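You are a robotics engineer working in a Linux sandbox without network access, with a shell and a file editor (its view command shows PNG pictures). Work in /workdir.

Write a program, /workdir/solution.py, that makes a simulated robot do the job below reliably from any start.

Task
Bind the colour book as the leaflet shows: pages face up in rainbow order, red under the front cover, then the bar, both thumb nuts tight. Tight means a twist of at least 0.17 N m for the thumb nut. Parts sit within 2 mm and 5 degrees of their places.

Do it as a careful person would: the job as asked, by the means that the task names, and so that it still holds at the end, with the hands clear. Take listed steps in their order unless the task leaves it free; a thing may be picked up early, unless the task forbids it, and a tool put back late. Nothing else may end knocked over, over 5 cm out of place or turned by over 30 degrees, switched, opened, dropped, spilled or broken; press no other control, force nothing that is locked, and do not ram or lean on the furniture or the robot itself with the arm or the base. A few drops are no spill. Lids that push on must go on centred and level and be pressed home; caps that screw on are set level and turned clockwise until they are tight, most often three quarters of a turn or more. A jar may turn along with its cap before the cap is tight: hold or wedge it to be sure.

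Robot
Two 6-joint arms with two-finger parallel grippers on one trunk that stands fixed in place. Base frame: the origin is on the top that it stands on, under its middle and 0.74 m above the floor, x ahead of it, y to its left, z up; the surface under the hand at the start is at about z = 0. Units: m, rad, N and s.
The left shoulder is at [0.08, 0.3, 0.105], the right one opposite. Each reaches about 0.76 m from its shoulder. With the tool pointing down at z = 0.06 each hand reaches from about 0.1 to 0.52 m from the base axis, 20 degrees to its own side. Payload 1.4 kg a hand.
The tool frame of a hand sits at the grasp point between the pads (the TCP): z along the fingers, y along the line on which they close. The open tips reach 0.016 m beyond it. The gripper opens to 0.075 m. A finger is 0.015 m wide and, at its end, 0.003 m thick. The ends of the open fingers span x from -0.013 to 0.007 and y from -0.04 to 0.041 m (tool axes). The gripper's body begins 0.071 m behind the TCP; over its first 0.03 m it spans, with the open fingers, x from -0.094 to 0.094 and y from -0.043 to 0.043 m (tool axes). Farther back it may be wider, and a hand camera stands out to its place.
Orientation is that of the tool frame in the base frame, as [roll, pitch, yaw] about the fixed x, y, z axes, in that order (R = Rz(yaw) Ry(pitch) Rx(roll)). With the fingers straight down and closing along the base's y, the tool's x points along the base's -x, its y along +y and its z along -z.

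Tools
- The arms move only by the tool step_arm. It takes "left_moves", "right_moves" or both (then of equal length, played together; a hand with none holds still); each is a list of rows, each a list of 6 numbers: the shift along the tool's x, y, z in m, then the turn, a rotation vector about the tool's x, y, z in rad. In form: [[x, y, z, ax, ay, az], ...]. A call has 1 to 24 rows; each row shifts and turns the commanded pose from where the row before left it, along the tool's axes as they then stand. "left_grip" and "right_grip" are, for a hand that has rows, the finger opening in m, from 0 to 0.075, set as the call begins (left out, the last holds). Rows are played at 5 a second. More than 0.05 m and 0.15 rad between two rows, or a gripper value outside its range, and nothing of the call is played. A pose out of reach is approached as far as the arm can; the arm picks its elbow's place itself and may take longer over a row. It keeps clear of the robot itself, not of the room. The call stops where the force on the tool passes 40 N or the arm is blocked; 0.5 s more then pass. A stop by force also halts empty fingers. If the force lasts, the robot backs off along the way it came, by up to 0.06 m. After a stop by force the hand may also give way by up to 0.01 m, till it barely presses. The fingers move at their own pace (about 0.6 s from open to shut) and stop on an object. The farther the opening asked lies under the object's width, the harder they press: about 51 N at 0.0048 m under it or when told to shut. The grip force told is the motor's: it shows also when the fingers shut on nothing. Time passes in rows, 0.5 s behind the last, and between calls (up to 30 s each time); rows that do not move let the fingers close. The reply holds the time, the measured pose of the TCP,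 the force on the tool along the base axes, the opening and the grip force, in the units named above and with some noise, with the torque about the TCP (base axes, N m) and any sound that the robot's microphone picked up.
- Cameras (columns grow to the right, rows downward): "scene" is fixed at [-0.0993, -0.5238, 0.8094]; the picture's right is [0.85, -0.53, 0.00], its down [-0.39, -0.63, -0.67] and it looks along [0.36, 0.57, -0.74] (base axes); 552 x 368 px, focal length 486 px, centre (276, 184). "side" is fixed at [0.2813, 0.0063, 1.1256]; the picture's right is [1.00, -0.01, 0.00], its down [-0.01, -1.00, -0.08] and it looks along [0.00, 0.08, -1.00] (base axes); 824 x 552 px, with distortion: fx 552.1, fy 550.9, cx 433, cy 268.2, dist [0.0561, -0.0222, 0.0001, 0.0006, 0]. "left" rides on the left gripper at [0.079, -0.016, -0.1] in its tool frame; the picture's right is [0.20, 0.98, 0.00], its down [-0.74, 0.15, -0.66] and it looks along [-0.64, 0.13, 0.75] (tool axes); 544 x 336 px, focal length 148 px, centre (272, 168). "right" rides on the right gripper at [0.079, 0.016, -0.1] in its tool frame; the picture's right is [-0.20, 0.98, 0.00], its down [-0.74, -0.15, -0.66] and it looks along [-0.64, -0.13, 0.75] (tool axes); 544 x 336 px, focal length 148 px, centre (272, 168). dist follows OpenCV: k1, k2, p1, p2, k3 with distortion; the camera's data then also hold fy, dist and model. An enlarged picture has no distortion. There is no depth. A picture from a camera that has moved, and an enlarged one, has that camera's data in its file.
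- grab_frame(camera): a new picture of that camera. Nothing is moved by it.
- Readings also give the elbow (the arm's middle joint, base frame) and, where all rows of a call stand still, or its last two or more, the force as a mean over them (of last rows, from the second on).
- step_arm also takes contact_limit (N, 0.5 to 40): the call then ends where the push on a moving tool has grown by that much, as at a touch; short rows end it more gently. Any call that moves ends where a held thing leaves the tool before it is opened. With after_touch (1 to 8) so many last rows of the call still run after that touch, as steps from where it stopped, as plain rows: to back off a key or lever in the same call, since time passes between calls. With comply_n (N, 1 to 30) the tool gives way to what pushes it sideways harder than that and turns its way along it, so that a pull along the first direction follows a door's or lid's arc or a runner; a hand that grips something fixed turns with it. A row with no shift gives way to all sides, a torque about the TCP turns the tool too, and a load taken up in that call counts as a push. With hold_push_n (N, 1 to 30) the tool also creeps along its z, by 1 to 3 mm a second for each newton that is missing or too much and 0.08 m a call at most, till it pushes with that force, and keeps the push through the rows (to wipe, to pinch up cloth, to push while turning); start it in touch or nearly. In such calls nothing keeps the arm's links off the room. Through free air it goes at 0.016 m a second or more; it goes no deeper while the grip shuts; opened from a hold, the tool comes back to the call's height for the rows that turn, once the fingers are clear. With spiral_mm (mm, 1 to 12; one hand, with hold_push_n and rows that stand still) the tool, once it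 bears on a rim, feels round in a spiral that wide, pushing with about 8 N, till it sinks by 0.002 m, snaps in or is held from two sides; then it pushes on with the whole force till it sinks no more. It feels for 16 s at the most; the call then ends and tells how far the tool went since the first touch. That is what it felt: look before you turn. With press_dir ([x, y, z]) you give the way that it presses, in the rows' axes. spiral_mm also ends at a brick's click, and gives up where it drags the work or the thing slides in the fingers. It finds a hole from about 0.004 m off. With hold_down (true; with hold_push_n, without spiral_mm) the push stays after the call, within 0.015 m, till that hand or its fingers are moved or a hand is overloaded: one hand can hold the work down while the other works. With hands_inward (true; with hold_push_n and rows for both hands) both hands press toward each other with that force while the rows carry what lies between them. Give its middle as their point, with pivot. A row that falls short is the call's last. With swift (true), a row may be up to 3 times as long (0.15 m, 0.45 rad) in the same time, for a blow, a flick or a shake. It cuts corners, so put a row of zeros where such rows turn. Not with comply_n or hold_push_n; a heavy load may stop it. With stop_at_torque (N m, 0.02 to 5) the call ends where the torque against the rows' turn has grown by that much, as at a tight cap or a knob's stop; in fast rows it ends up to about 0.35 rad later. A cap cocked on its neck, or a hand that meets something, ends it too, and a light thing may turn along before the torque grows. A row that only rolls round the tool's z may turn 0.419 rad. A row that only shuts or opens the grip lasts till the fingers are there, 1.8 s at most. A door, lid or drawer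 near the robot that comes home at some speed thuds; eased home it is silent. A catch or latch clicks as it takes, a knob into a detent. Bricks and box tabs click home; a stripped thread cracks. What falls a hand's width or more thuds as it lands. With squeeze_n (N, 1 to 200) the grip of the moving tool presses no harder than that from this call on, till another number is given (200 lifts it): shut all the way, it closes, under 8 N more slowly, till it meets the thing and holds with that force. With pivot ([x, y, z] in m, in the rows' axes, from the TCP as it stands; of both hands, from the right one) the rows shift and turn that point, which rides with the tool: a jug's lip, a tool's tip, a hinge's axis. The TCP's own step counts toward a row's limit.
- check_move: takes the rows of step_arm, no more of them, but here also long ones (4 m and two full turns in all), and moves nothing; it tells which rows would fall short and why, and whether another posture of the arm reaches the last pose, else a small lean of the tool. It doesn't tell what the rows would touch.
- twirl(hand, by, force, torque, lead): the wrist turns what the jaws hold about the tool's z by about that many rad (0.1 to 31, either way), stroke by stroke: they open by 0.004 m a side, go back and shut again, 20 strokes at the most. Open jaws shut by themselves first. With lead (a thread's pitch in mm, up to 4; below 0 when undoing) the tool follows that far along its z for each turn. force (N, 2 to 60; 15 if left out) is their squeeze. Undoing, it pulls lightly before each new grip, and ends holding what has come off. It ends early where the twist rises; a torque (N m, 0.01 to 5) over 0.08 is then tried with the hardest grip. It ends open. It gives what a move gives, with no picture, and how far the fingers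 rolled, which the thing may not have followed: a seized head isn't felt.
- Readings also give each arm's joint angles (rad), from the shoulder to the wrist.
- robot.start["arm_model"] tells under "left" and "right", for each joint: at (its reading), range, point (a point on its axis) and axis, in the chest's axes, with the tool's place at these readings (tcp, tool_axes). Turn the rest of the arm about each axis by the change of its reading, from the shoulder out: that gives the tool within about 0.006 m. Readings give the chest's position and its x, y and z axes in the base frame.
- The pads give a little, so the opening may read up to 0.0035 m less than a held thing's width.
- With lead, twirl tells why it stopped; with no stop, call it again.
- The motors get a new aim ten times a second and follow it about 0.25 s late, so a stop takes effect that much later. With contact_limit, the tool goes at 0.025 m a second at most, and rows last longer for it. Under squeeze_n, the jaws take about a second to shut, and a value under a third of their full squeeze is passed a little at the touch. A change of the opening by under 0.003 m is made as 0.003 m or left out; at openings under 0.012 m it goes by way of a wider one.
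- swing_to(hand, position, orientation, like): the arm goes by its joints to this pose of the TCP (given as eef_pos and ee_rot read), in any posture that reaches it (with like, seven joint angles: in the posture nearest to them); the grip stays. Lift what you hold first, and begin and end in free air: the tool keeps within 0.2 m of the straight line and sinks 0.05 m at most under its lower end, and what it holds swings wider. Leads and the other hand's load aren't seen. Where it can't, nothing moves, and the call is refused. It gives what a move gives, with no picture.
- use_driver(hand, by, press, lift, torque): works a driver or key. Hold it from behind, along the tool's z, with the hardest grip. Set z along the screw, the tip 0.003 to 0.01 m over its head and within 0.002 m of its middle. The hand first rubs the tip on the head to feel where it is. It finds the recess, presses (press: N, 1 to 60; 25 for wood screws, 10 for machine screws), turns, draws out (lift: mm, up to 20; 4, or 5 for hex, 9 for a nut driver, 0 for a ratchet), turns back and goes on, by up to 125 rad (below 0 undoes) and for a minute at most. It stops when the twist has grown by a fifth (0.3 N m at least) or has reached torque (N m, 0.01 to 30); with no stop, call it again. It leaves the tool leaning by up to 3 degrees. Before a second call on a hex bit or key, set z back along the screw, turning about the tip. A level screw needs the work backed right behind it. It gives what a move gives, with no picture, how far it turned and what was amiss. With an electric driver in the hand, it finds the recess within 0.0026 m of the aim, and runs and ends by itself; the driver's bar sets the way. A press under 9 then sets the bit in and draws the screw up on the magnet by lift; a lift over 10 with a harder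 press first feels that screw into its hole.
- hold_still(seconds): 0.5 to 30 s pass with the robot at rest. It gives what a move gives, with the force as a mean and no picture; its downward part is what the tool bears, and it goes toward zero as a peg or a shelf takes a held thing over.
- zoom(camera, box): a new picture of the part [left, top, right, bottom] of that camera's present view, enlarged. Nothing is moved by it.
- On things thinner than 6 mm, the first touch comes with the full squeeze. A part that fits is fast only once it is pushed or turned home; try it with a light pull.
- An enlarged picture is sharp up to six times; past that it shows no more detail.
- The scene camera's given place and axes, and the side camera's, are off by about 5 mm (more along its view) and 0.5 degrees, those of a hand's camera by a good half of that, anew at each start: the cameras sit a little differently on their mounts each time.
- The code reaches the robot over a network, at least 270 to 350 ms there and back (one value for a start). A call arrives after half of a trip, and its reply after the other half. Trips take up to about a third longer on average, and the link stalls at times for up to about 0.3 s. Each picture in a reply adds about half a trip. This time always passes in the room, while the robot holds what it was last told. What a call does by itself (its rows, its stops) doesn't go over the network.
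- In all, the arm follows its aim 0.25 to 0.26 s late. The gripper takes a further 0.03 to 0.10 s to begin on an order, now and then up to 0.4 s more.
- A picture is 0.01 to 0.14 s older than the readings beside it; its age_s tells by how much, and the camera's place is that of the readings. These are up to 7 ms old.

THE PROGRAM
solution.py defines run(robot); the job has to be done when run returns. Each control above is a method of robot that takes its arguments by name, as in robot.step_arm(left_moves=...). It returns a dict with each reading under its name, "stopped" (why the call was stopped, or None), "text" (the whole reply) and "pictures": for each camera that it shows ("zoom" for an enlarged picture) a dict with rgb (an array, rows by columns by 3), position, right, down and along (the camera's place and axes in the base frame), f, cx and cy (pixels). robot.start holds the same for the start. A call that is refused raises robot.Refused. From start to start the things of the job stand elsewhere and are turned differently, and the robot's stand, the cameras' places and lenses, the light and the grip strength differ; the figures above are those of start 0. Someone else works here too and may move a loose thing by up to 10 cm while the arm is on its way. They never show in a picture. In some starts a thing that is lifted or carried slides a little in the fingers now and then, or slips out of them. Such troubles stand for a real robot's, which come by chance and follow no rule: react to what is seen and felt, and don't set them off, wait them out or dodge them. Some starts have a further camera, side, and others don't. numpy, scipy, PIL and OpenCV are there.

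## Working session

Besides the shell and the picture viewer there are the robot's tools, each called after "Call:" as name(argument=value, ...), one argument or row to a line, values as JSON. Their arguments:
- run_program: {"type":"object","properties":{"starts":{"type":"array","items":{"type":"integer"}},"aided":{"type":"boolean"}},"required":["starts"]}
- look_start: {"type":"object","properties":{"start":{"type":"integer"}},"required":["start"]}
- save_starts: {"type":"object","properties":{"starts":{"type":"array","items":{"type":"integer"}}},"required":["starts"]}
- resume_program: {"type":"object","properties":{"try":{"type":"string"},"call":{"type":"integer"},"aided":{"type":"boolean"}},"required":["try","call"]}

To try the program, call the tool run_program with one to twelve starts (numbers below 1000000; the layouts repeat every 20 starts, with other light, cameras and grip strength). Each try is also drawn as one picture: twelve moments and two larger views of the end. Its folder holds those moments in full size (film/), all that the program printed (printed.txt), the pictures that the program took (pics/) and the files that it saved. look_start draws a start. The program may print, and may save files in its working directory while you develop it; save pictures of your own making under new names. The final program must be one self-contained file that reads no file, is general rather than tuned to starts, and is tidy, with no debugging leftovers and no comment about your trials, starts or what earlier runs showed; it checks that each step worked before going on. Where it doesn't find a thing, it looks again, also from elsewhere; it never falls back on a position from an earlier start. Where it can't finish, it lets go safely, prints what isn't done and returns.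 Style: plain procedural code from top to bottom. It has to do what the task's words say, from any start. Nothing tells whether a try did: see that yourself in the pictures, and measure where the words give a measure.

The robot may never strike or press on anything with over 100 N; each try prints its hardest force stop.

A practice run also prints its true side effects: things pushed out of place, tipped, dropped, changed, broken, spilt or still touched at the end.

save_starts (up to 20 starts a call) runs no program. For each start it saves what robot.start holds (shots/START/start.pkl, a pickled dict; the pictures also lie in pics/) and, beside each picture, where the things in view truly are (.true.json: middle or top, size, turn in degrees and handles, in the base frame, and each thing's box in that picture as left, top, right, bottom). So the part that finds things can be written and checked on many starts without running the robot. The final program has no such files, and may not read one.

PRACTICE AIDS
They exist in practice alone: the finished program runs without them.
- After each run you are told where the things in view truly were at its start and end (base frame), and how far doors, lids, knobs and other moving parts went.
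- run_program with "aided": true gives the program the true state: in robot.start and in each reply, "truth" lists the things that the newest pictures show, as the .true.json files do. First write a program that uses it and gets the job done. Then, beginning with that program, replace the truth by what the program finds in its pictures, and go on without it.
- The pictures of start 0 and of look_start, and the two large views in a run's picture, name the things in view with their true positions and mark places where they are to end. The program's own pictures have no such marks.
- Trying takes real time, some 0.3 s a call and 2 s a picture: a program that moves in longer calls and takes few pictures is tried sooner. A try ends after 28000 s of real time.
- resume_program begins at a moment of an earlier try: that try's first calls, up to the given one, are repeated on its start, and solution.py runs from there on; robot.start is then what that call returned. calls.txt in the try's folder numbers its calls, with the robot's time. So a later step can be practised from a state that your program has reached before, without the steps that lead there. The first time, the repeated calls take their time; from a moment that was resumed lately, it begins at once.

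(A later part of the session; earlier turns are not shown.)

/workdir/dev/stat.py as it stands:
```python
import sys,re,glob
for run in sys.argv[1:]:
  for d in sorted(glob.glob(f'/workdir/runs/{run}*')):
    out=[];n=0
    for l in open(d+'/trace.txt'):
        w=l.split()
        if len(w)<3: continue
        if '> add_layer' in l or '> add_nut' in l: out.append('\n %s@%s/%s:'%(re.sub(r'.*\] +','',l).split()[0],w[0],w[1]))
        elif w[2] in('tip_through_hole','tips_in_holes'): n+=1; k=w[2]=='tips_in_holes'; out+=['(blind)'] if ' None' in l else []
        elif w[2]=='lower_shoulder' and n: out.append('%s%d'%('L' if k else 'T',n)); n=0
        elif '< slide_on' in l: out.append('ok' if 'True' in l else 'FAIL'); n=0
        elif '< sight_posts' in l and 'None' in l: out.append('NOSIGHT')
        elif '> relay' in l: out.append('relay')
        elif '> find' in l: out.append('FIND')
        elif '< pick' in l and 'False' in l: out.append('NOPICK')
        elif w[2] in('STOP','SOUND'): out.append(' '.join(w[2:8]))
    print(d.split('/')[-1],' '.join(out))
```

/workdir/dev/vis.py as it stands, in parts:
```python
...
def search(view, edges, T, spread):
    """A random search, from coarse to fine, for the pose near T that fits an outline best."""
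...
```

Call:
run_program(
  starts=[60,61,63,66,68,69,70,71,73,74,76,79],
  aided=true,
)

```text
start 60: the program ran to its end; ended at 2171 s after 1275 calls; force stops 0; side effects: none; picture: runs/052_start60/film.png
truly, at the start (base frame, m): back cover middle [0.335, 0.102, 0.024], turned -90.0 degrees; pink page middle [0.381, 0.325, 0.016], turned 2.0 degrees; purple page middle [0.39, -0.311, 0.016], turned 0.0 degrees; blue page middle [0.39, -0.059, 0.016], turned 0.0 degrees; green page middle [0.376, 0.493, 0.016], turned 2.0 degrees; yellow page middle [0.383, 0.241, 0.016], turned 2.0 degrees; orange page middle [0.39, -0.227, 0.016], turned 0.0 degrees; red page middle [0.378, 0.409, 0.016], turned 2.0 degrees; front cover middle [0.39, -0.143, 0.016], turned 0.0 degrees; binding bar middle [0.256, 0.313, 0.01], turned -88.0 degrees; thumb nut middle [0.249, -0.084, 0.012], turned 60.0 degrees; thumb nut middle [0.265, -0.145, 0.012], turned 180.0 degrees; left page board middle [0.34, 0.366, 0.007], turned -88.0 degrees; right page board middle [0.35, -0.185, 0.007], turned -90.0 degrees; colour book leaflet middle [0.599, 0.067, 0.133], turned -88.0 degrees; washing basket middle [0.608, 0.48, 0.03], turned -90.0 degrees
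truly, at the end (base frame, m): back cover middle [0.327, 0.101, 0.024], turned -89.0 degrees; pink page middle [0.327, 0.101, 0.006], turned -89.0 degrees; purple page middle [0.327, 0.101, 0.009], turned -89.0 degrees; blue page middle [0.327, 0.101, 0.012], turned -89.0 degrees; green page middle [0.327, 0.102, 0.015], turned -89.0 degrees; yellow page middle [0.327, 0.101, 0.018], turned -89.0 degrees; orange page middle [0.327, 0.102, 0.021], turned -89.0 degrees; red page middle [0.327, 0.102, 0.024], turned -89.0 degrees; front cover middle [0.327, 0.102, 0.028], turned -89.0 degrees; binding bar middle [0.344, 0.102, 0.033], turned 90.0 degrees; thumb nut middle [0.345, 0.054, 0.043], turned 172.0 degrees; thumb nut middle [0.344, 0.15, 0.043], turned -172.0 degrees; left page board middle [0.34, 0.366, 0.007], turned -88.0 degrees; right page board middle [0.35, -0.185, 0.007], turned -90.0 degrees; blue t-shirt middle [0.611, 0.489, 0.036], its own corners (two of the hem, then the upper outer ends) [[0.532, 0.485, 0.005], [0.604, 0.493, 0.005], [0.66, 0.391, 0.005], [0.556, 0.566, 0.005]], the middle of its top edge [0.695, 0.467, 0.009], 21% lying open; washing basket middle [0.608, 0.48, 0.03], turned -90.0 degrees
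The book is bound.

start 61: the program ran to its end; ended at 2089 s after 1208 calls; force stops 0; side effects: none; picture: runs/052_start61/film.png
truly, at the start (base frame, m): back cover middle [0.35, 0.19, 0.024], turned -90.0 degrees; pink page middle [0.356, 0.425, 0.016], turned -6.0 degrees; purple page middle [0.39, -0.211, 0.016], turned 0.0 degrees; blue page middle [0.39, 0.041, 0.016], turned 0.0 degrees; green page middle [0.374, 0.592, 0.016], turned -6.0 degrees; yellow page middle [0.347, 0.341, 0.016], turned -6.0 degrees; orange page middle [0.39, -0.127, 0.016], turned 0.0 degrees; red page middle [0.365, 0.509, 0.016], turned -6.0 degrees; front cover middle [0.39, -0.043, 0.016], turned 0.0 degrees; binding bar middle [0.231, 0.43, 0.01], turned -96.0 degrees; thumb nut middle [0.265, 0.025, 0.012], turned 180.0 degrees; thumb nut middle [0.265, -0.045, 0.012], turned 180.0 degrees; left page board middle [0.321, 0.471, 0.007], turned -96.0 degrees; right page board middle [0.35, -0.085, 0.007], turned -90.0 degrees; colour book leaflet middle [0.598, 0.099, 0.133], turned -91.0 degrees; washing basket middle [0.608, 0.58, 0.03], turned -90.0 degrees
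truly, at the end (base frame, m): back cover middle [0.324, 0.19, 0.024], turned -91.0 degrees; pink page middle [0.324, 0.19, 0.006], turned -91.0 degrees; purple page middle [0.324, 0.19, 0.009], turned -91.0 degrees; blue page middle [0.324, 0.19, 0.012], turned -91.0 degrees; green page middle [0.324, 0.19, 0.015], turned -91.0 degrees; yellow page middle [0.324, 0.19, 0.018], turned -91.0 degrees; orange page middle [0.324, 0.191, 0.021], turned -91.0 degrees; red page middle [0.324, 0.19, 0.024], turned -91.0 degrees; front cover middle [0.324, 0.191, 0.028], turned -91.0 degrees; binding bar middle [0.342, 0.19, 0.034], turned 89.0 degrees; thumb nut middle [0.343, 0.238, 0.043], turned -21.0 degrees; thumb nut middle [0.341, 0.142, 0.043], turned 129.0 degrees; left page board middle [0.321, 0.471, 0.007], turned -96.0 degrees; right page board middle [0.35, -0.085, 0.007], turned -90.0 degrees; washing basket middle [0.608, 0.58, 0.03], turned -90.0 degrees; blue t-shirt middle [0.611, 0.589, 0.036], its own corners (two of the hem, then the upper outer ends) [[0.532, 0.585, 0.005], [0.604, 0.593, 0.005], [0.66, 0.491, 0.005], [0.556, 0.666, 0.005]], the middle of its top edge [0.695, 0.567, 0.009], 21% lying open
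The book is bound.

start 63: the program ran to its end; ended at 1661 s after 1085 calls; force stops 0; side effects: none; picture: runs/052_start63/film.png
truly, at the start (base frame, m): back cover middle [0.337, 0.001, 0.024], turned -90.0 degrees; pink page middle [0.354, 0.223, 0.016], turned 1.0 degrees; purple page middle [0.39, -0.411, 0.016], turned 0.0 degrees; blue page middle [0.39, -0.159, 0.016], turned 0.0 degrees; green page middle [0.349, 0.391, 0.016], turned 1.0 degrees; yellow page middle [0.356, 0.139, 0.016], turned 1.0 degrees; orange page middle [0.39, -0.327, 0.016], turned 0.0 degrees; red page middle [0.351, 0.307, 0.016], turned 1.0 degrees; front cover middle [0.39, -0.243, 0.016], turned 0.0 degrees; binding bar middle [0.229, 0.212, 0.01], turned -89.0 degrees; thumb nut middle [0.265, -0.175, 0.012], turned 180.0 degrees; thumb nut middle [0.265, -0.245, 0.012], turned 180.0 degrees; right page board middle [0.35, -0.285, 0.007], turned -90.0 degrees; left page board middle [0.313, 0.264, 0.007], turned -89.0 degrees; blue t-shirt middle [0.611, 0.389, 0.036], its own corners (two of the hem, then the upper outer ends) [[0.532, 0.385, 0.005], [0.604, 0.393, 0.005], [0.66, 0.291, 0.005], [0.556, 0.466, 0.005]], the middle of its top edge [0.695, 0.367, 0.009], 21% lying open; washing basket middle [0.608, 0.38, 0.03], turned -90.0 degrees
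truly, at the end (base frame, m): back cover middle [0.332, 0.022, 0.024], turned -87.0 degrees; pink page middle [0.333, 0.022, 0.006], turned -87.0 degrees; purple page middle [0.333, 0.022, 0.009], turned -87.0 degrees; blue page middle [0.332, 0.021, 0.012], turned -87.0 degrees; green page middle [0.332, 0.021, 0.015], turned -86.0 degrees; yellow page middle [0.332, 0.022, 0.018], turned -87.0 degrees; orange page middle [0.332, 0.022, 0.021], turned -87.0 degrees; red page middle [0.332, 0.022, 0.024], turned -87.0 degrees; front cover middle [0.332, 0.022, 0.028], turned -87.0 degrees; binding bar middle [0.35, 0.023, 0.034], turned -87.0 degrees; thumb nut middle [0.212, 0.012, 0.006], turned -14.0 degrees; thumb nut middle [0.348, 0.07, 0.044], turned -41.0 degrees; right page board middle [0.35, -0.285, 0.007], turned -90.0 degrees; left page board middle [0.313, 0.264, 0.007], turned -89.0 degrees; blue t-shirt middle [0.611, 0.389, 0.036], its own corners (two of the hem, then the upper outer ends) [[0.532, 0.385, 0.005], [0.604, 0.393, 0.005], [0.66, 0.291, 0.005], [0.556, 0.466, 0.005]], the middle of its top edge [0.695, 0.367, 0.009], 21% lying open; washing basket middle [0.608, 0.38, 0.03], turned -90.0 degrees
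Not done: right nut on its post, left nut tight, right nut tight, book back in its place

start 66: the program ran to its end; ended at 2613 s after 1505 calls; force stops 0; side effects: none; picture: runs/052_start66/film.png
truly, at the start (base frame, m): back cover middle [0.35, -0.01, 0.024], turned -90.0 degrees; pink page middle [0.361, 0.223, 0.016], turned -5.0 degrees; purple page middle [0.39, -0.411, 0.016], turned 0.0 degrees; blue page middle [0.39, -0.159, 0.016], turned 0.0 degrees; green page middle [0.374, 0.391, 0.016], turned -5.0 degrees; yellow page middle [0.354, 0.139, 0.016], turned -5.0 degrees; orange page middle [0.39, -0.327, 0.016], turned 0.0 degrees; red page middle [0.368, 0.307, 0.016], turned -5.0 degrees; front cover middle [0.39, -0.243, 0.016], turned 0.0 degrees; binding bar middle [0.236, 0.225, 0.01], turned -95.0 degrees; thumb nut middle [0.265, -0.175, 0.012], turned 180.0 degrees; thumb nut middle [0.285, -0.244, 0.012], turned 15.0 degrees; right page board middle [0.35, -0.285, 0.007], turned -90.0 degrees; left page board middle [0.325, 0.268, 0.007], turned -95.0 degrees; blue t-shirt middle [0.611, 0.389, 0.036], its own corners (two of the hem, then the upper outer ends) [[0.532, 0.385, 0.005], [0.604, 0.393, 0.005], [0.66, 0.291, 0.005], [0.556, 0.466, 0.005]], the middle of its top edge [0.695, 0.367, 0.009], 21% lying open; washing basket middle [0.608, 0.38, 0.03], turned -90.0 degrees
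truly, at the end (base frame, m): back cover middle [0.32, 0.005, 0.024], turned -86.0 degrees; pink page middle [0.32, 0.005, 0.006], turned -86.0 degrees; purple page middle [0.32, 0.006, 0.009], turned -86.0 degrees; blue page middle [0.32, 0.006, 0.012], turned -86.0 degrees; green page middle [0.32, 0.005, 0.015], turned -86.0 degrees; yellow page middle [0.32, 0.005, 0.018], turned -86.0 degrees; orange page middle [0.32, 0.005, 0.021], turned -86.0 degrees; red page middle [0.32, 0.006, 0.024], turned -86.0 degrees; front cover middle [0.32, 0.006, 0.028], turned -86.0 degrees; binding bar middle [0.338, 0.007, 0.033], turned 94.0 degrees; thumb nut middle [0.342, -0.041, 0.043], turned 3.0 degrees; thumb nut middle [0.335, 0.054, 0.043], turned -69.0 degrees; right page board middle [0.35, -0.285, 0.007], turned -90.0 degrees; left page board middle [0.325, 0.268, 0.007], turned -95.0 degrees; blue t-shirt middle [0.611, 0.389, 0.036], its own corners (two of the hem, then the upper outer ends) [[0.532, 0.385, 0.005], [0.604, 0.393, 0.005], [0.66, 0.291, 0.005], [0.556, 0.466, 0.005]], the middle of its top edge [0.695, 0.367, 0.009], 21% lying open; washing basket middle [0.608, 0.38, 0.03], turned -90.0 degrees
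The book is bound.

start 68: the program ran to its end; ended at 1716 s after 1201 calls; force stops 0; side effects: none; picture: runs/052_start68/film.png
truly, at the start (base frame, m): back cover middle [0.348, 0.075, 0.024], turned -92.0 degrees; pink page middle [0.396, 0.322, 0.016], turned -1.0 degrees; purple page middle [0.39, -0.316, 0.016], turned 0.0 degrees; blue page middle [0.391, -0.064, 0.016], turned 0.0 degrees; green page middle [0.398, 0.49, 0.016], turned -1.0 degrees; yellow page middle [0.395, 0.238, 0.016], turned -1.0 degrees; orange page middle [0.39, -0.232, 0.016], turned 0.0 degrees; red page middle [0.397, 0.406, 0.016], turned -1.0 degrees; front cover middle [0.391, -0.148, 0.016], turned 0.0 degrees; binding bar middle [0.27, 0.315, 0.01], turned -91.0 degrees; thumb nut middle [0.266, -0.079, 0.012], turned 180.0 degrees; thumb nut middle [0.259, -0.138, 0.012], turned -16.0 degrees; left page board middle [0.356, 0.364, 0.007], turned -91.0 degrees; right page board middle [0.35, -0.189, 0.007], turned -90.0 degrees; colour book leaflet middle [0.601, 0.081, 0.133], turned -91.0 degrees; washing basket middle [0.608, 0.48, 0.03], turned -90.0 degrees
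truly, at the end (base frame, m): back cover middle [0.299, 0.072, 0.024], turned -86.0 degrees; pink page middle [0.3, 0.072, 0.006], turned -86.0 degrees; purple page middle [0.299, 0.072, 0.009], turned -86.0 degrees; blue page middle [0.299, 0.072, 0.012], turned -86.0 degrees; green page middle [0.299, 0.072, 0.015], turned -86.0 degrees; yellow page middle [0.3, 0.072, 0.018], turned -86.0 degrees; orange page middle [0.3, 0.073, 0.021], turned -86.0 degrees; red page middle [0.3, 0.073, 0.024], turned -86.0 degrees; front cover middle [0.299, 0.073, 0.028], turned -86.0 degrees; binding bar middle [0.148, 0.126, 0.004], turned 0.0 degrees; thumb nut middle [0.266, -0.079, 0.012], turned 180.0 degrees; thumb nut middle [0.259, -0.138, 0.012], turned -16.0 degrees; left page board middle [0.356, 0.364, 0.007], turned -91.0 degrees; right page board middle [0.35, -0.189, 0.007], turned -90.0 degrees; blue t-shirt middle [0.612, 0.489, 0.036], its own corners (two of the hem, then the upper outer ends) [[0.533, 0.484, 0.005], [0.605, 0.493, 0.005], [0.661, 0.391, 0.005], [0.556, 0.566, 0.005]], the middle of its top edge [0.696, 0.467, 0.009], 21% lying open; washing basket middle [0.609, 0.48, 0.03], turned -90.0 degrees
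Not done: bar on the posts, left nut on its post, right nut on its post, left nut tight, right nut tight, book back in its place

start 69: the program ran to its end; ended at 2121 s after 1189 calls; force stops 0; side effects: none; picture: runs/052_start69/film.png
truly, at the start (base frame, m): back cover middle [0.344, 0.106, 0.024], turned -90.0 degrees; pink page middle [0.39, 0.323, 0.016], turned 0.0 degrees; purple page middle [0.39, -0.311, 0.016], turned 0.0 degrees; blue page middle [0.39, -0.059, 0.016], turned 0.0 degrees; green page middle [0.39, 0.491, 0.016], turned 0.0 degrees; yellow page middle [0.39, 0.239, 0.016], turned 0.0 degrees; orange page middle [0.39, -0.227, 0.016], turned 0.0 degrees; red page middle [0.39, 0.407, 0.016], turned 0.0 degrees; front cover middle [0.39, -0.143, 0.016], turned 0.0 degrees; binding bar middle [0.265, 0.315, 0.01], turned -90.0 degrees; thumb nut middle [0.261, -0.088, 0.012], turned -43.0 degrees; thumb nut middle [0.265, -0.145, 0.012], turned 180.0 degrees; left page board middle [0.35, 0.365, 0.007], turned -90.0 degrees; right page board middle [0.35, -0.185, 0.007], turned -90.0 degrees; washing basket middle [0.608, 0.48, 0.03], turned -90.0 degrees; blue t-shirt middle [0.611, 0.489, 0.036], its own corners (two of the hem, then the upper outer ends) [[0.532, 0.485, 0.005], [0.604, 0.493, 0.005], [0.66, 0.391, 0.005], [0.556, 0.566, 0.005]], the middle of its top edge [0.695, 0.467, 0.009], 21% lying open
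truly, at the end (base frame, m): back cover middle [0.33, 0.112, 0.024], turned -89.0 degrees; pink page middle [0.33, 0.112, 0.006], turned -89.0 degrees; purple page middle [0.33, 0.112, 0.009], turned -89.0 degrees; blue page middle [0.33, 0.112, 0.012], turned -89.0 degrees; green page middle [0.33, 0.112, 0.015], turned -89.0 degrees; yellow page middle [0.33, 0.112, 0.018], turned -89.0 degrees; orange page middle [0.33, 0.112, 0.021], turned -89.0 degrees; red page middle [0.33, 0.112, 0.024], turned -89.0 degrees; front cover middle [0.33, 0.112, 0.028], turned -89.0 degrees; binding bar middle [0.348, 0.112, 0.033], turned 91.0 degrees; thumb nut middle [0.347, 0.16, 0.043], turned 98.0 degrees; thumb nut middle [0.349, 0.064, 0.043], turned -59.0 degrees; left page board middle [0.35, 0.365, 0.007], turned -90.0 degrees; right page board middle [0.35, -0.185, 0.007], turned -90.0 degrees; blue t-shirt middle [0.611, 0.489, 0.036], its own corners (two of the hem, then the upper outer ends) [[0.532, 0.485, 0.005], [0.604, 0.493, 0.005], [0.66, 0.391, 0.005], [0.556, 0.566, 0.005]], the middle of its top edge [0.695, 0.467, 0.009], 21% lying open; washing basket middle [0.608, 0.48, 0.03], turned -90.0 degrees
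The book is bound.

start 70: the program ran to its end; ended at 2243 s after 1260 calls; force stops 0; side effects: none; picture: runs/052_start70/film.png
truly, at the start (base frame, m): back cover middle [0.335, 0.079, 0.024], turned -89.0 degrees; pink page middle [0.372, 0.323, 0.016], turned 7.0 degrees; purple page middle [0.39, -0.311, 0.016], turned 0.0 degrees; blue page middle [0.39, -0.059, 0.016], turned 0.0 degrees; green page middle [0.351, 0.49, 0.016], turned 7.0 degrees; yellow page middle [0.382, 0.24, 0.016], turned 7.0 degrees; orange page middle [0.39, -0.227, 0.016], turned 0.0 degrees; red page middle [0.361, 0.407, 0.016], turned 7.0 degrees; front cover middle [0.39, -0.143, 0.016], turned 0.0 degrees; binding bar middle [0.248, 0.3, 0.01], turned -83.0 degrees; thumb nut middle [0.265, -0.075, 0.012], turned 180.0 degrees; thumb nut middle [0.265, -0.145, 0.012], turned 180.0 degrees; left page board middle [0.327, 0.36, 0.007], turned -83.0 degrees; right page board middle [0.35, -0.185, 0.007], turned -90.0 degrees; washing basket middle [0.608, 0.48, 0.03], turned -90.0 degrees; blue t-shirt middle [0.611, 0.489, 0.036], its own corners (two of the hem, then the upper outer ends) [[0.532, 0.485, 0.005], [0.604, 0.493, 0.005], [0.66, 0.391, 0.005], [0.556, 0.566, 0.005]], the middle of its top edge [0.695, 0.467, 0.009], 21% lying open
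truly, at the end (base frame, m): back cover middle [0.314, 0.081, 0.024], turned -88.0 degrees; pink page middle [0.314, 0.081, 0.006], turned -88.0 degrees; purple page middle [0.314, 0.081, 0.009], turned -88.0 degrees; blue page middle [0.314, 0.081, 0.012], turned -88.0 degrees; green page middle [0.314, 0.082, 0.015], turned -88.0 degrees; yellow page middle [0.314, 0.081, 0.018], turned -88.0 degrees; orange page middle [0.314, 0.081, 0.021], turned -88.0 degrees; red page middle [0.314, 0.082, 0.024], turned -88.0 degrees; front cover middle [0.314, 0.081, 0.028], turned -88.0 degrees; binding bar middle [0.332, 0.082, 0.033], turned -88.0 degrees; thumb nut middle [0.334, 0.034, 0.043], turned 122.0 degrees; thumb nut middle [0.331, 0.13, 0.043], turned -151.0 degrees; left page board middle [0.327, 0.36, 0.007], turned -83.0 degrees; right page board middle [0.35, -0.185, 0.007], turned -90.0 degrees; blue t-shirt middle [0.611, 0.489, 0.036], its own corners (two of the hem, then the upper outer ends) [[0.532, 0.485, 0.005], [0.604, 0.493, 0.005], [0.66, 0.391, 0.005], [0.556, 0.566, 0.005]], the middle of its top edge [0.695, 0.467, 0.009], 21% lying open; washing basket middle [0.608, 0.48, 0.03], turned -90.0 degrees
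The book is bound.

start 71: the program ran to its end; ended at 2299 s after 1334 calls; force stops 0; side effects: none; picture: runs/052_start71/film.png
truly, at the start (base frame, m): back cover middle [0.294, 0.207, 0.024], turned -91.0 degrees; pink page middle [0.339, 0.426, 0.016], turned 1.0 degrees; purple page middle [0.34, -0.211, 0.016], turned 0.0 degrees; blue page middle [0.34, 0.041, 0.016], turned 0.0 degrees; green page middle [0.336, 0.594, 0.016], turned 1.0 degrees; yellow page middle [0.34, 0.342, 0.016], turned 1.0 degrees; orange page middle [0.34, -0.127, 0.016], turned 0.0 degrees; red page middle [0.338, 0.51, 0.016], turned 1.0 degrees; front cover middle [0.34, -0.043, 0.016], turned 0.0 degrees; binding bar middle [0.214, 0.416, 0.01], turned -89.0 degrees; thumb nut middle [0.215, 0.025, 0.012], turned 180.0 degrees; thumb nut middle [0.232, -0.055, 0.012], turned 94.0 degrees; colour book leaflet middle [0.57, 0.199, 0.133], turned -91.0 degrees; left page board middle [0.298, 0.467, 0.007], turned -89.0 degrees; right page board middle [0.3, -0.085, 0.007], turned -90.0 degrees; washing basket middle [0.558, 0.58, 0.03], turned -90.0 degrees
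truly, at the end (base frame, m): back cover middle [0.286, 0.204, 0.024], turned -90.0 degrees; pink page middle [0.286, 0.203, 0.006], turned -90.0 degrees; purple page middle [0.286, 0.203, 0.009], turned -90.0 degrees; blue page middle [0.286, 0.203, 0.012], turned -90.0 degrees; green page middle [0.286, 0.204, 0.015], turned -90.0 degrees; yellow page middle [0.286, 0.204, 0.018], turned -90.0 degrees; orange page middle [0.286, 0.204, 0.021], turned -90.0 degrees; red page middle [0.286, 0.204, 0.024], turned -90.0 degrees; front cover middle [0.286, 0.204, 0.028], turned -90.0 degrees; binding bar middle [0.304, 0.204, 0.033], turned -90.0 degrees; thumb nut middle [0.305, 0.252, 0.043], turned -30.0 degrees; thumb nut middle [0.304, 0.156, 0.043], turned -145.0 degrees; left page board middle [0.298, 0.467, 0.007], turned -89.0 degrees; washing basket middle [0.561, 0.579, 0.03], turned -89.0 degrees; blue t-shirt middle [0.563, 0.588, 0.036], its own corners (two of the hem, then the upper outer ends) [[0.484, 0.582, 0.005], [0.556, 0.592, 0.005], [0.614, 0.491, 0.005], [0.507, 0.664, 0.005]], the middle of its top edge [0.647, 0.567, 0.009], 20% lying open; colour book leaflet middle [0.57, 0.199, 0.133], turned -91.0 degrees
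The book is bound.

start 73: the program ran to its end; ended at 2068 s after 1164 calls; force stops 0; side effects: none; picture: runs/052_start73/film.png
truly, at the start (base frame, m): back cover middle [0.338, 0.097, 0.024], turned -82.0 degrees; pink page middle [0.341, 0.324, 0.016], turned -3.0 degrees; purple page middle [0.39, -0.311, 0.016], turned 0.0 degrees; blue page middle [0.39, -0.059, 0.016], turned 0.0 degrees; green page middle [0.349, 0.492, 0.016], turned -3.0 degrees; yellow page middle [0.337, 0.24, 0.016], turned -3.0 degrees; orange page middle [0.39, -0.227, 0.016], turned 0.0 degrees; red page middle [0.345, 0.408, 0.016], turned -3.0 degrees; front cover middle [0.39, -0.143, 0.016], turned 0.0 degrees; binding bar middle [0.216, 0.321, 0.01], turned -93.0 degrees; thumb nut middle [0.265, -0.075, 0.012], turned 180.0 degrees; thumb nut middle [0.265, -0.145, 0.012], turned 180.0 degrees; left page board middle [0.303, 0.368, 0.007], turned -93.0 degrees; right page board middle [0.35, -0.185, 0.007], turned -90.0 degrees; colour book leaflet middle [0.6, 0.1, 0.133], turned -87.0 degrees; washing basket middle [0.608, 0.48, 0.03], turned -90.0 degrees
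truly, at the end (base frame, m): back cover middle [0.325, 0.105, 0.024], turned -81.0 degrees; pink page middle [0.325, 0.105, 0.006], turned -81.0 degrees; purple page middle [0.325, 0.105, 0.009], turned -81.0 degrees; blue page middle [0.325, 0.105, 0.012], turned -81.0 degrees; green page middle [0.325, 0.105, 0.015], turned -81.0 degrees; yellow page middle [0.325, 0.106, 0.018], turned -81.0 degrees; orange page middle [0.325, 0.106, 0.021], turned -81.0 degrees; red page middle [0.325, 0.106, 0.024], turned -81.0 degrees; front cover middle [0.325, 0.106, 0.028], turned -81.0 degrees; binding bar middle [0.343, 0.108, 0.033], turned 99.0 degrees; thumb nut middle [0.35, 0.06, 0.043], turned 139.0 degrees; thumb nut middle [0.336, 0.155, 0.043], turned -142.0 degrees; left page board middle [0.303, 0.368, 0.007], turned -93.0 degrees; right page board middle [0.35, -0.185, 0.007], turned -90.0 degrees; blue t-shirt middle [0.611, 0.489, 0.036], its own corners (two of the hem, then the upper outer ends) [[0.532, 0.485, 0.005], [0.604, 0.493, 0.005], [0.66, 0.391, 0.005], [0.556, 0.566, 0.005]], the middle of its top edge [0.695, 0.467, 0.009], 21% lying open; washing basket middle [0.608, 0.48, 0.03], turned -90.0 degrees
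The book is bound.

start 74: the program ran to its end; ended at 2485 s after 1486 calls; force stops 0; side effects: none; picture: runs/052_start74/film.png
truly, at the start (base frame, m): back cover middle [0.346, -0.002, 0.024], turned -88.0 degrees; pink page middle [0.363, 0.226, 0.016], turned -3.0 degrees; purple page middle [0.39, -0.411, 0.016], turned 0.0 degrees; blue page middle [0.39, -0.159, 0.016], turned 0.0 degrees; green page middle [0.371, 0.394, 0.016], turned -3.0 degrees; yellow page middle [0.36, 0.142, 0.016], turned -3.0 degrees; orange page middle [0.39, -0.327, 0.016], turned 0.0 degrees; red page middle [0.367, 0.31, 0.016], turned -3.0 degrees; front cover middle [0.39, -0.243, 0.016], turned 0.0 degrees; binding bar middle [0.223, 0.218, 0.01], turned 80.0 degrees; thumb nut middle [0.265, -0.175, 0.012], turned 180.0 degrees; thumb nut middle [0.265, -0.245, 0.012], turned 180.0 degrees; right page board middle [0.35, -0.285, 0.007], turned -90.0 degrees; left page board middle [0.325, 0.27, 0.007], turned -93.0 degrees; blue t-shirt middle [0.611, 0.389, 0.036], its own corners (two of the hem, then the upper outer ends) [[0.532, 0.385, 0.005], [0.604, 0.393, 0.005], [0.66, 0.291, 0.005], [0.556, 0.466, 0.005]], the middle of its top edge [0.695, 0.367, 0.009], 21% lying open; washing basket middle [0.608, 0.38, 0.03], turned -90.0 degrees
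truly, at the end (base frame, m): back cover middle [0.319, 0.004, 0.024], turned -84.0 degrees; pink page middle [0.319, 0.004, 0.006], turned -84.0 degrees; purple page middle [0.319, 0.004, 0.009], turned -84.0 degrees; blue page middle [0.319, 0.004, 0.012], turned -84.0 degrees; green page middle [0.319, 0.004, 0.015], turned -84.0 degrees; yellow page middle [0.319, 0.004, 0.018], turned -84.0 degrees; orange page middle [0.319, 0.004, 0.021], turned -84.0 degrees; red page middle [0.319, 0.004, 0.024], turned -84.0 degrees; front cover middle [0.319, 0.004, 0.028], turned -84.0 degrees; binding bar middle [0.337, 0.006, 0.033], turned 96.0 degrees; thumb nut middle [0.342, -0.042, 0.043], turned -8.0 degrees; thumb nut middle [0.332, 0.053, 0.043], turned -54.0 degrees; right page board middle [0.35, -0.285, 0.007], turned -90.0 degrees; left page board middle [0.325, 0.27, 0.007], turned -93.0 degrees; blue t-shirt middle [0.611, 0.389, 0.036], its own corners (two of the hem, then the upper outer ends) [[0.532, 0.385, 0.005], [0.604, 0.393, 0.005], [0.66, 0.291, 0.005], [0.556, 0.466, 0.005]], the middle of its top edge [0.695, 0.367, 0.009], 21% lying open; washing basket middle [0.608, 0.38, 0.03], turned -90.0 degrees
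The book is bound.

start 76: the program ran to its end; ended at 2133 s after 1169 calls; force stops 0; side effects: none; picture: runs/052_start76/film.png
truly, at the start (base frame, m): back cover middle [0.342, 0.086, 0.024], turned -89.0 degrees; pink page middle [0.382, 0.322, 0.016], turned -4.0 degrees; purple page middle [0.39, -0.311, 0.016], turned 0.0 degrees; blue page middle [0.39, -0.059, 0.016], turned 0.0 degrees; green page middle [0.394, 0.49, 0.016], turned -4.0 degrees; yellow page middle [0.375, 0.238, 0.016], turned -4.0 degrees; orange page middle [0.39, -0.227, 0.016], turned 0.0 degrees; red page middle [0.388, 0.406, 0.016], turned -4.0 degrees; front cover middle [0.39, -0.143, 0.016], turned 0.0 degrees; binding bar middle [0.256, 0.324, 0.01], turned -94.0 degrees; thumb nut middle [0.265, -0.075, 0.012], turned 180.0 degrees; thumb nut middle [0.265, -0.145, 0.012], turned 180.0 degrees; left page board middle [0.345, 0.367, 0.007], turned -94.0 degrees; right page board middle [0.35, -0.185, 0.007], turned -90.0 degrees; colour book leaflet middle [0.61, 0.081, 0.133], turned -88.0 degrees; washing basket middle [0.608, 0.48, 0.03], turned -90.0 degrees
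truly, at the end (base frame, m): back cover middle [0.316, 0.093, 0.024], turned -88.0 degrees; pink page middle [0.316, 0.092, 0.006], turned -88.0 degrees; purple page middle [0.316, 0.093, 0.009], turned -88.0 degrees; blue page middle [0.316, 0.093, 0.012], turned -88.0 degrees; green page middle [0.316, 0.093, 0.015], turned -88.0 degrees; yellow page middle [0.316, 0.093, 0.018], turned -88.0 degrees; orange page middle [0.316, 0.093, 0.021], turned -88.0 degrees; red page middle [0.316, 0.093, 0.024], turned -88.0 degrees; front cover middle [0.316, 0.093, 0.028], turned -88.0 degrees; binding bar middle [0.334, 0.094, 0.033], turned 92.0 degrees; thumb nut middle [0.336, 0.045, 0.043], turned 136.0 degrees; thumb nut middle [0.333, 0.141, 0.043], turned 176.0 degrees; left page board middle [0.345, 0.367, 0.007], turned -94.0 degrees; right page board middle [0.35, -0.185, 0.007], turned -90.0 degrees; blue t-shirt middle [0.611, 0.489, 0.036], its own corners (two of the hem, then the upper outer ends) [[0.532, 0.485, 0.005], [0.604, 0.493, 0.005], [0.66, 0.391, 0.005], [0.556, 0.566, 0.005]], the middle of its top edge [0.695, 0.467, 0.009], 21% lying open; washing basket middle [0.608, 0.48, 0.03], turned -90.0 degrees
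The book is bound.

start 79: the program ran to its end; ended at 2328 s after 1311 calls; force stops 0; side effects: none; picture: runs/052_start79/film.png
truly, at the start (base frame, m): back cover middle [0.344, -0.015, 0.024], turned -92.0 degrees; pink page middle [0.35, 0.221, 0.016], turned 2.0 degrees; purple page middle [0.39, -0.411, 0.016], turned 0.0 degrees; blue page middle [0.39, -0.159, 0.016], turned 0.0 degrees; green page middle [0.344, 0.389, 0.016], turned 2.0 degrees; yellow page middle [0.354, 0.137, 0.016], turned 2.0 degrees; orange page middle [0.39, -0.327, 0.016], turned 0.0 degrees; red page middle [0.347, 0.305, 0.016], turned 2.0 degrees; front cover middle [0.39, -0.243, 0.016], turned 0.0 degrees; binding bar middle [0.226, 0.208, 0.01], turned -88.0 degrees; thumb nut middle [0.265, -0.175, 0.012], turned 180.0 degrees; thumb nut middle [0.265, -0.245, 0.012], turned 180.0 degrees; right page board middle [0.35, -0.285, 0.007], turned -90.0 degrees; left page board middle [0.309, 0.261, 0.007], turned -88.0 degrees; blue t-shirt middle [0.611, 0.389, 0.036], its own corners (two of the hem, then the upper outer ends) [[0.532, 0.385, 0.005], [0.604, 0.393, 0.005], [0.66, 0.291, 0.005], [0.556, 0.466, 0.005]], the middle of its top edge [0.695, 0.367, 0.009], 21% lying open; washing basket middle [0.608, 0.38, 0.03], turned -90.0 degrees
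truly, at the end (base frame, m): back cover middle [0.326, -0.004, 0.024], turned -91.0 degrees; pink page middle [0.326, -0.004, 0.006], turned -90.0 degrees; purple page middle [0.326, -0.004, 0.009], turned -91.0 degrees; blue page middle [0.326, -0.004, 0.012], turned -91.0 degrees; green page middle [0.326, -0.004, 0.015], turned -91.0 degrees; yellow page middle [0.326, -0.004, 0.018], turned -91.0 degrees; orange page middle [0.326, -0.004, 0.021], turned -91.0 degrees; red page middle [0.326, -0.004, 0.024], turned -91.0 degrees; front cover middle [0.326, -0.004, 0.028], turned -91.0 degrees; binding bar middle [0.344, -0.004, 0.033], turned -91.0 degrees; thumb nut middle [0.344, -0.052, 0.043], turned -8.0 degrees; thumb nut middle [0.345, 0.044, 0.043], turned 174.0 degrees; right page board middle [0.35, -0.285, 0.007], turned -90.0 degrees; left page board middle [0.309, 0.261, 0.007], turned -88.0 degrees; blue t-shirt middle [0.611, 0.389, 0.036], its own corners (two of the hem, then the upper outer ends) [[0.532, 0.385, 0.005], [0.604, 0.393, 0.005], [0.66, 0.291, 0.005], [0.556, 0.466, 0.005]], the middle of its top edge [0.695, 0.367, 0.009], 21% lying open; washing basket middle [0.608, 0.38, 0.03], turned -90.0 degrees
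The book is bound.
```

```bash
cd /workdir; cat > dev/t2.py <<'E'
import sys,re,glob
for d in sorted(glob.glob(f'/workdir/runs/{sys.argv[1]}*')):
    out=[]; on=False; row=[]; sh=0
    for l in open(d+'/trace.txt'):
        w=l.split()
        if len(w)<3: continue
        if '> tighten' in l: on=True; out.append('\n  T:')
        if not on: continue
        if w[2]=='plan_shift': sh+=1
        if '< shift_book' in l: out.append('sh%d%s'%(sh,'' if 'True' in l else 'F')); sh=0
        if '< hold_book' in l: out.append('hold' if 'True' in l else 'NOHOLD')
        if w[2]=='turn_nut':
            m=re.search(r'raw (\S+) w(\S+) \(.*t(\S+)\) ?(.*?) ?H(.*)',l); t=[int(x[1:]) for x in m[4].split()]
            row.append((float(m[1]),(t[0]-t[1]+180)%360-180 if len(t)>1 else None,m[5].strip('[] \n').split()[-1]))
        if w[2]=='tightening_stroke':
            out.append('[%s|%.2f rel%s z%s past%s]'%('%.2f'%max([r[0] for r in row[:-1]]+[0]),row[-1][0],row[-1][1],row[-1][2],w[-1])); row=[]
        if '< turn_till' in l and 'True' not in l: out.append('NOTTIGHT')
        if w[2] in('STOP','TEXT') and 'stops so far' not in l: out.append(' '.join(w[2:14]))
        if '> find' in l: out.append('FIND')
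        if w[2]=='clear_of_bar' and 'False' in l: out.append('notclear')
    print(d.split('_')[-1],*out)
E
python3 dev/t2.py 052
```

```text
start60 
  T: sh2 hold [0.23|0.16 rel-124 z8.4 past75] [0.19|0.21 rel172 z8.5 past149] [0.21|0.23 rel97 z8.4 past224] [0.33|0.56 rel95 z8.4 past243] 
  T: sh2 hold [0.15|0.11 rel-145 z6.8 past75] [0.21|0.20 rel140 z6.9 past149] [0.25|0.24 rel81 z7.3 past224] [0.00|0.60 rel81 z7. past230] sh2
start61 
  T: sh2 hold [0.22|0.20 rel3 z5.4 past75] [0.22|0.18 rel-69 z5.5 past150] [0.26|0.70 rel-111 z5.6 past198] 
  T: sh2 hold [0.18|0.15 rel172 z6.9 past75] [0.20|0.18 rel97 z7. past149] [0.23|0.59 rel40 z7.2 past223] sh2
start63
start66 
  T: sh2 hold [0.19|0.22 rel-53 z6. past75] [0.24|0.18 rel-127 z6.2 past150] [0.25|0.51 rel-169 z6.2 past209] 
  T: sh2 hold NOTTIGHT FIND sh1 hold NOTTIGHT FIND sh1 hold NOTTIGHT FIND sh1 hold NOTTIGHT FIND sh1 hold NOTTIGHT FIND sh1 hold NOTTIGHT FIND sh1 hold [0.13|0.13 rel47 z6. past75] [0.20|0.15 rel-26 z6.1 past150] [0.22|0.51 rel-91 z6. past219] sh2
start68
start69 
  T: sh2 hold [0.16|0.19 rel113 z7. past75] [0.19|0.18 rel38 z7. past150] [0.35|0.57 rel6 z7.5 past187] 
  T: sh2 hold [0.11|0.14 rel-26 z6.9 past75] [0.17|0.12 rel-99 z6.9 past150] [0.21|0.53 rel-150 z6.7 past203] sh2
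start70 
  T: sh2 hold [0.18|0.23 rel50 z6.3 past75] [0.23|0.18 rel-11 z6.2 past150] [0.23|0.58 rel-66 z6.3 past209] 
  T: sh2 hold [0.17|0.17 rel-12 z5.9 past75] [0.19|0.11 rel-87 z6.1 past150] [0.24|0.20 rel-148 z6.2 past225] [0.40|0.50 rel-151 z6.1 past232] sh2
start71 
  T: sh2 hold [0.13|0.16 rel171 z8.9 past75] [0.21|0.17 rel97 z9.2 past150] [0.20|0.46 rel60 z9.2 past204] 
  T: sh2 NOHOLD sh1 hold [0.12|0.13 rel81 z9.3 past75] [0.12|0.13 rel5 z9.4 past150] [0.20|0.20 rel-54 z9.4 past225] [0.00|0.47 rel-55 z9.4 past230] sh2
start73 
  T: sh2 hold [0.16|0.12 rel-112 z8.9 past75] [0.21|0.18 rel173 z8.9 past150] [0.19|0.57 rel118 z8.9 past210] 
  T: sh2 hold [0.13|0.09 rel179 z7.7 past75] [0.15|0.14 rel105 z7.8 past150] [0.34|0.52 rel40 z7.7 past226] sh2
start74 
  T: sh2 hold [0.18|0.19 rel-8 z6.9 past75] [0.20|0.15 rel-82 z7. past150] [0.23|0.18 rel-143 z6.8 past225] [0.29|0.48 rel-151 z6.9 past238] 
  T: sh2 hold [0.13|0.15 rel35 z6.6 past75] NOTTIGHT FIND sh1 hold [0.19|0.17 rel-39 z5.3 past149] [0.21|0.19 rel-99 z5.3 past224] [0.13|0.47 rel-105 z5.4 past234] sh2
start76 
  T: sh2 hold [0.18|0.17 rel-147 z6.1 past75] [0.25|0.19 rel139 z6.2 past150] [0.25|0.29 rel81 z6.1 past225] [0.00|0.48 rel81 z6.2 past230] 
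  T: sh2 hold [0.18|0.14 rel172 z5.9 past75] [0.22|0.13 rel98 z6.3 past149] [0.30|0.49 rel43 z6.2 past221] sh2
start79 
  T: sh2 hold [0.15|0.15 rel35 z5.5 past75] [0.18|0.16 rel-39 z5.5 past150] [0.20|0.41 rel-98 z5.5 past224] [0.00|0.41 rel-98 z5.7 past229] 
  T: sh2 hold [0.12|0.13 rel-144 z4.9 past75] [0.18|0.12 rel141 z4.8 past150] [0.20|0.37 rel82 z4.9 past225] [0.00|0.44 rel82 z4.9 past230] sh2
```

```bash
cd /workdir && python3 dev/stat.py 052 | tr -d '\n' | sed 's/052_start/\n/g' | sed -E 's/@[0-9]+\/[0-9]+//g' | cut -c1-700; echo; grep -h "STOP\|TEXT" runs/052*/trace.txt | cut -c1-160 | head -20
```

```text
60  pink: T5 L4 ok  purple: relay T10 L3 ok  blue: relay T12 L5 ok  green: T5 L5 ok  yellow: T7 L9 ok  orange: relay T14 L14 ok  red: T9 L13 ok  front: relay NOPICK FIND T4 L9 L3 ok  bar: T4 L6 ok  0: relay  1:
61  pink: T3 L8 ok  purple: relay T6 L7 L3 ok  blue: T8 L6 ok  green: FIND T7 L6 ok  yellow: T3 L5 ok  orange: relay T7 L3 L2 ok  red: T6 L6 ok  front: relay T2 L4 ok  bar: T6 L6 L9 L7 L7 ok  0:  1:
63  pink: FIND T5 L4 ok  purple: relay T5 L6 ok  blue: relay T8 L5 L4 ok  green: T2 L4 L7 ok  yellow: T4 L6 ok  orange: relay T3 L12 ok  red: T7 L6 ok  front: relay T4 L6 ok  bar: T6 L9 L2 ok  0: relay  1: FIND FIND FIND FIND FIND FIND
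66  pink: T9 L8 ok  purple: relay T4 L9 ok  blue: relay T6 L8 ok  green: T7 L3 ok  yellow: T4 L5 L4 L14 L1 ok  orange: relay T1 L4 ok  red: FIND T5 L3 ok  front: relay T1 L4 ok  bar: NOPICK FIND T8 L6 ok  0: relay  1: FIND FIND FIND FIND FIND FIND
68  pink: T7 L10 ok  purple: relay T14 L6 ok  blue: relay T11 L6 ok  green: T8 T7 L9 ok  yellow: T9 L13 L4 ok  orange: relay T5 L3 L4 ok  red: T3 L9 ok  front: relay T6 L11 ok  bar: T9 L8 L4 L8 L8 L8 L9 FAIL T7 T4 FAIL T6 T4 FAIL FIND T4 T8 FAIL T7 T9 FAIL T6 T9 FAIL FIND T4 T5 FAIL T7 T5 FAIL T9 T12 FAIL FIND T4 T3 FAIL T6 T8 FAIL T5 T8 FAIL
69  pink: T3 L4 ok  purple: relay NOPICK FIND T3 L4 ok  blue: relay T6 L3 ok  green: T4 L5 ok  yellow: T4 L6 L5 ok  orange: relay T4 L9 ok  red: T4 L5 L3 ok  front: relay T14 L7 ok  bar: T2 L3 ok  0:  1: relay
70  pink: T9 L3 L4 ok  purple: relay T14 L5 ok  blue: relay T4 L5 ok  green: T5 L4 ok  yellow: T4 L3 ok  orange: relay NOPICK FIND T6 L4 ok  red: T7 L14 L3 ok  front: relay T3 L7 ok  bar: T6 L6 ok  0: relay  1: STOP step_arm stopped in row 5 NOPICK
71  pink: T9 L5 ok  purple: relay T5 L5 ok  blue: T8 L7 ok  green: FIND T8 L9 ok  yellow: T6 L10 ok  orange: relay T8 L10 ok  red: T4 L12 ok  front: T6 L9 ok  bar: FIND NOPICK T6 L6 L1 L5 L7 L7 L7 FAIL T4 L5 ok  0:  1:
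73  pink: T8 L5 ok  purple: relay T3 L5 ok  blue: relay T3 L5 ok  green: T3 L4 ok  yellow: T4 L7 ok  orange: relay T11 L3 ok  red: T4 L3 ok  front: relay T5 L14 ok  bar: T11 L7 ok  0: relay  1:
74  pink: T7 T14 FAIL T5 L14 L4 L9 ok  purple: relay FIND T3 L4 L5 L4 ok  blue: relay T5 L6 ok  green: T4 L9 L9 ok  yellow: T4 L6 ok  orange: relay T1 L7 L4 L4 ok  red: T13 L6 ok  front: relay FIND T7 L7 ok  bar: T8 L5 ok  0: relay  1: FIND
76  pink: T12 L4 ok  purple: relay T1 L4 ok  blue: relay T12 L4 ok  green: T3 L10 ok  yellow: T9 L3 ok  orange: relay NOPICK FIND T5 L4 ok  red: T8 L3 L4 ok  front: relay T4 L3 ok  bar: T3 L4 ok  0: relay  1:
79  pink: FIND T11 L5 ok  purple: relay T3 L4 L7 ok  blue: relay T7 L5 ok  green: T8 L7 ok  yellow: T10 L14 ok  orange: relay T6 L4 L7 ok  red: T10 L5 ok  front: relay T9 L3 L3 ok  bar: T4 L3 ok  0: relay NOPICK FIND relay  1:

 863  1429     STOP step_arm stopped in row 5 (left hand): the held thing left the tool; the commanded pose is now the measured one
```

```bash
cd /workdir && cat > /tmp/r.py <<'E'
import re,glob,numpy as np
P=[]
for d in sorted(glob.glob('/workdir/runs/052*')):
    on=False; row=[]
    for l in open(d+'/trace.txt'):
        w=l.split()
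        if '> tighten' in l: on=True; row=[]
        if on and len(w)>2 and w[2]=='turn_nut':
            m=re.search(r'= (\S+) to.*raw (\S+) w(\S+) \(.*t(\S+)\) ?(.*?) ?H(.*)',l); t=[int(x[1:]) for x in m[5].split()]
            if len(t)>1: row.append((float(m[1]),t[0]-t[1]))
        if '< tighten' in l:
            P+=[((r[1]-row[-1][1]+20)%360-20,r[0]) for r in row]; print('%.2f'%row[-1][0],end=' ')
P=np.array(P); print()
for a,b in zip([-5,1,3,5,7,9,11,13,15,17,20,25,30,40,60,100],[1,3,5,7,9,11,13,15,17,20,25,30,40,60,100,200]):
    s=P[(P[:,0]>=a)&(P[:,0]<b),1]; print(a,b,len(s),'%.3f'%np.median(s))
E
python3 /tmp/r.py; grep -h "turn_nut" runs/044_start*/trace.txt runs/043_start*/trace.txt| tail -12 | cut -c1-130; grep -h OVER runs/04[34]_start*/trace.txt | cut -c1-200
```

```text
0.44 0.50 0.55 0.45 0.40 0.37 0.46 0.39 0.47 0.38 0.32 0.36 0.47 0.43 0.38 0.40 0.40 0.39 0.31 0.33 
-5 1 37 0.320
1 3 14 0.050
3 5 10 0.065
5 7 10 0.070
7 9 7 0.060
9 11 9 0.070
11 13 8 0.070
13 15 10 0.075
15 17 8 0.060
17 20 15 0.070
20 25 21 0.060
25 30 22 0.070
30 40 50 0.068
40 60 104 0.050
60 100 109 0.050
100 200 75 0.030
 739  1274      turn_nut  = 0.0000 to 3.15 press 11 raw 0.12 lag -17.5 w22.4 F[ 4.2 -3.7 10. ] (325.9 49.3 53.0 y67.1 t178.6) n47
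 740  1276      turn_nut  = -0.0200 to 3.50 press 11 raw 0.10 lag -12.3 w22.4 F[ 4.9 -4.5  9.9] (325.3 49.9 53.0 y46.6 t178.8) n27
 742  1280      turn_nut  = 0.0200 to 3.84 press 11 raw 0.12 lag -20.2 w22.1 F[ 2.  -4.2  9.8] (324.1 50.8 52.8 y27.6 t178.9) n7
 755  1307      turn_nut  = -0.0300 to 0.35 press 11 raw 0.09 lag -21.2 w22.7 F[-6.4  3.7  8.8] (326.4 53.8 56.6 y-132.4 t178.9) n
 756  1309      turn_nut  = -0.0400 to 0.70 press 11 raw 0.08 lag -24.3 w22.1 F[-5.2  4.3  9.4] (327.5 53.0 56.1 y-152.3 t179.2) n
 757  1311      turn_nut  = -0.0300 to 1.05 press 11 raw 0.09 lag -18.4 w22.1 F[-5.8  4.8  8.9] (328.0 52.3 55.9 y-172.7 t179.3) n
 758  1313      turn_nut  = -0.0500 to 1.40 press 11 raw 0.07 lag -19.0 w22.1 F[-5.8  5.   8.4] (328.1 51.6 55.8 y167.3 t179.6) n-
 759  1315      turn_nut  = -0.0200 to 1.75 press 11 raw 0.10 lag -19.2 w22.1 F[-5.8  5.   8.6] (327.9 51.0 55.7 y147.2 t179.5) n-
 760  1317      turn_nut  = -0.0400 to 2.10 press 11 raw 0.08 lag -17.2 w22.1 F[ 6.9 -6.2 10.9] (326.6 50.4 55.8 y127.0 t179.6) n-
 761  1320      turn_nut  = -0.0100 to 2.45 press 11 raw 0.11 lag -20.4 w22.1 F[ 3.6 -5.4 10.7] (325.8 49.9 55.4 y107.2 t179.7) n-
 762  1322      turn_nut  = -0.0100 to 2.80 press 11 raw 0.11 lag -22.9 w22.1 F[ 5.4 -4.7 11.2] (325.1 49.9 55.3 y87.3 t179.9) n-1
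 765  1326      turn_nut  = 0.0800 to 3.15 press 11 raw 0.18 lag -22.1 w22.1 F[ 3.6 -4.8  9.7] (324.5 50.2 55.3 y67.3 t179.5) n-17
 772  1338  OVER height 0.007174346606660942
 789  1377  OVER grab 22.0
 788  1359  OVER height 0.007118622081301651
 804  1396  OVER grab 28.0
 822  1423  OVER p3 t(0, 0) -130:0.17 -130:0.27 -134:0.33 -137:0.30 -141:0.35 -140:0.51 -141:0.74 -140:0.61 -140:0.85 Fz5 M-0.32 0.11 w22.7 z54.9 t3.3 bar -104 [0]
```

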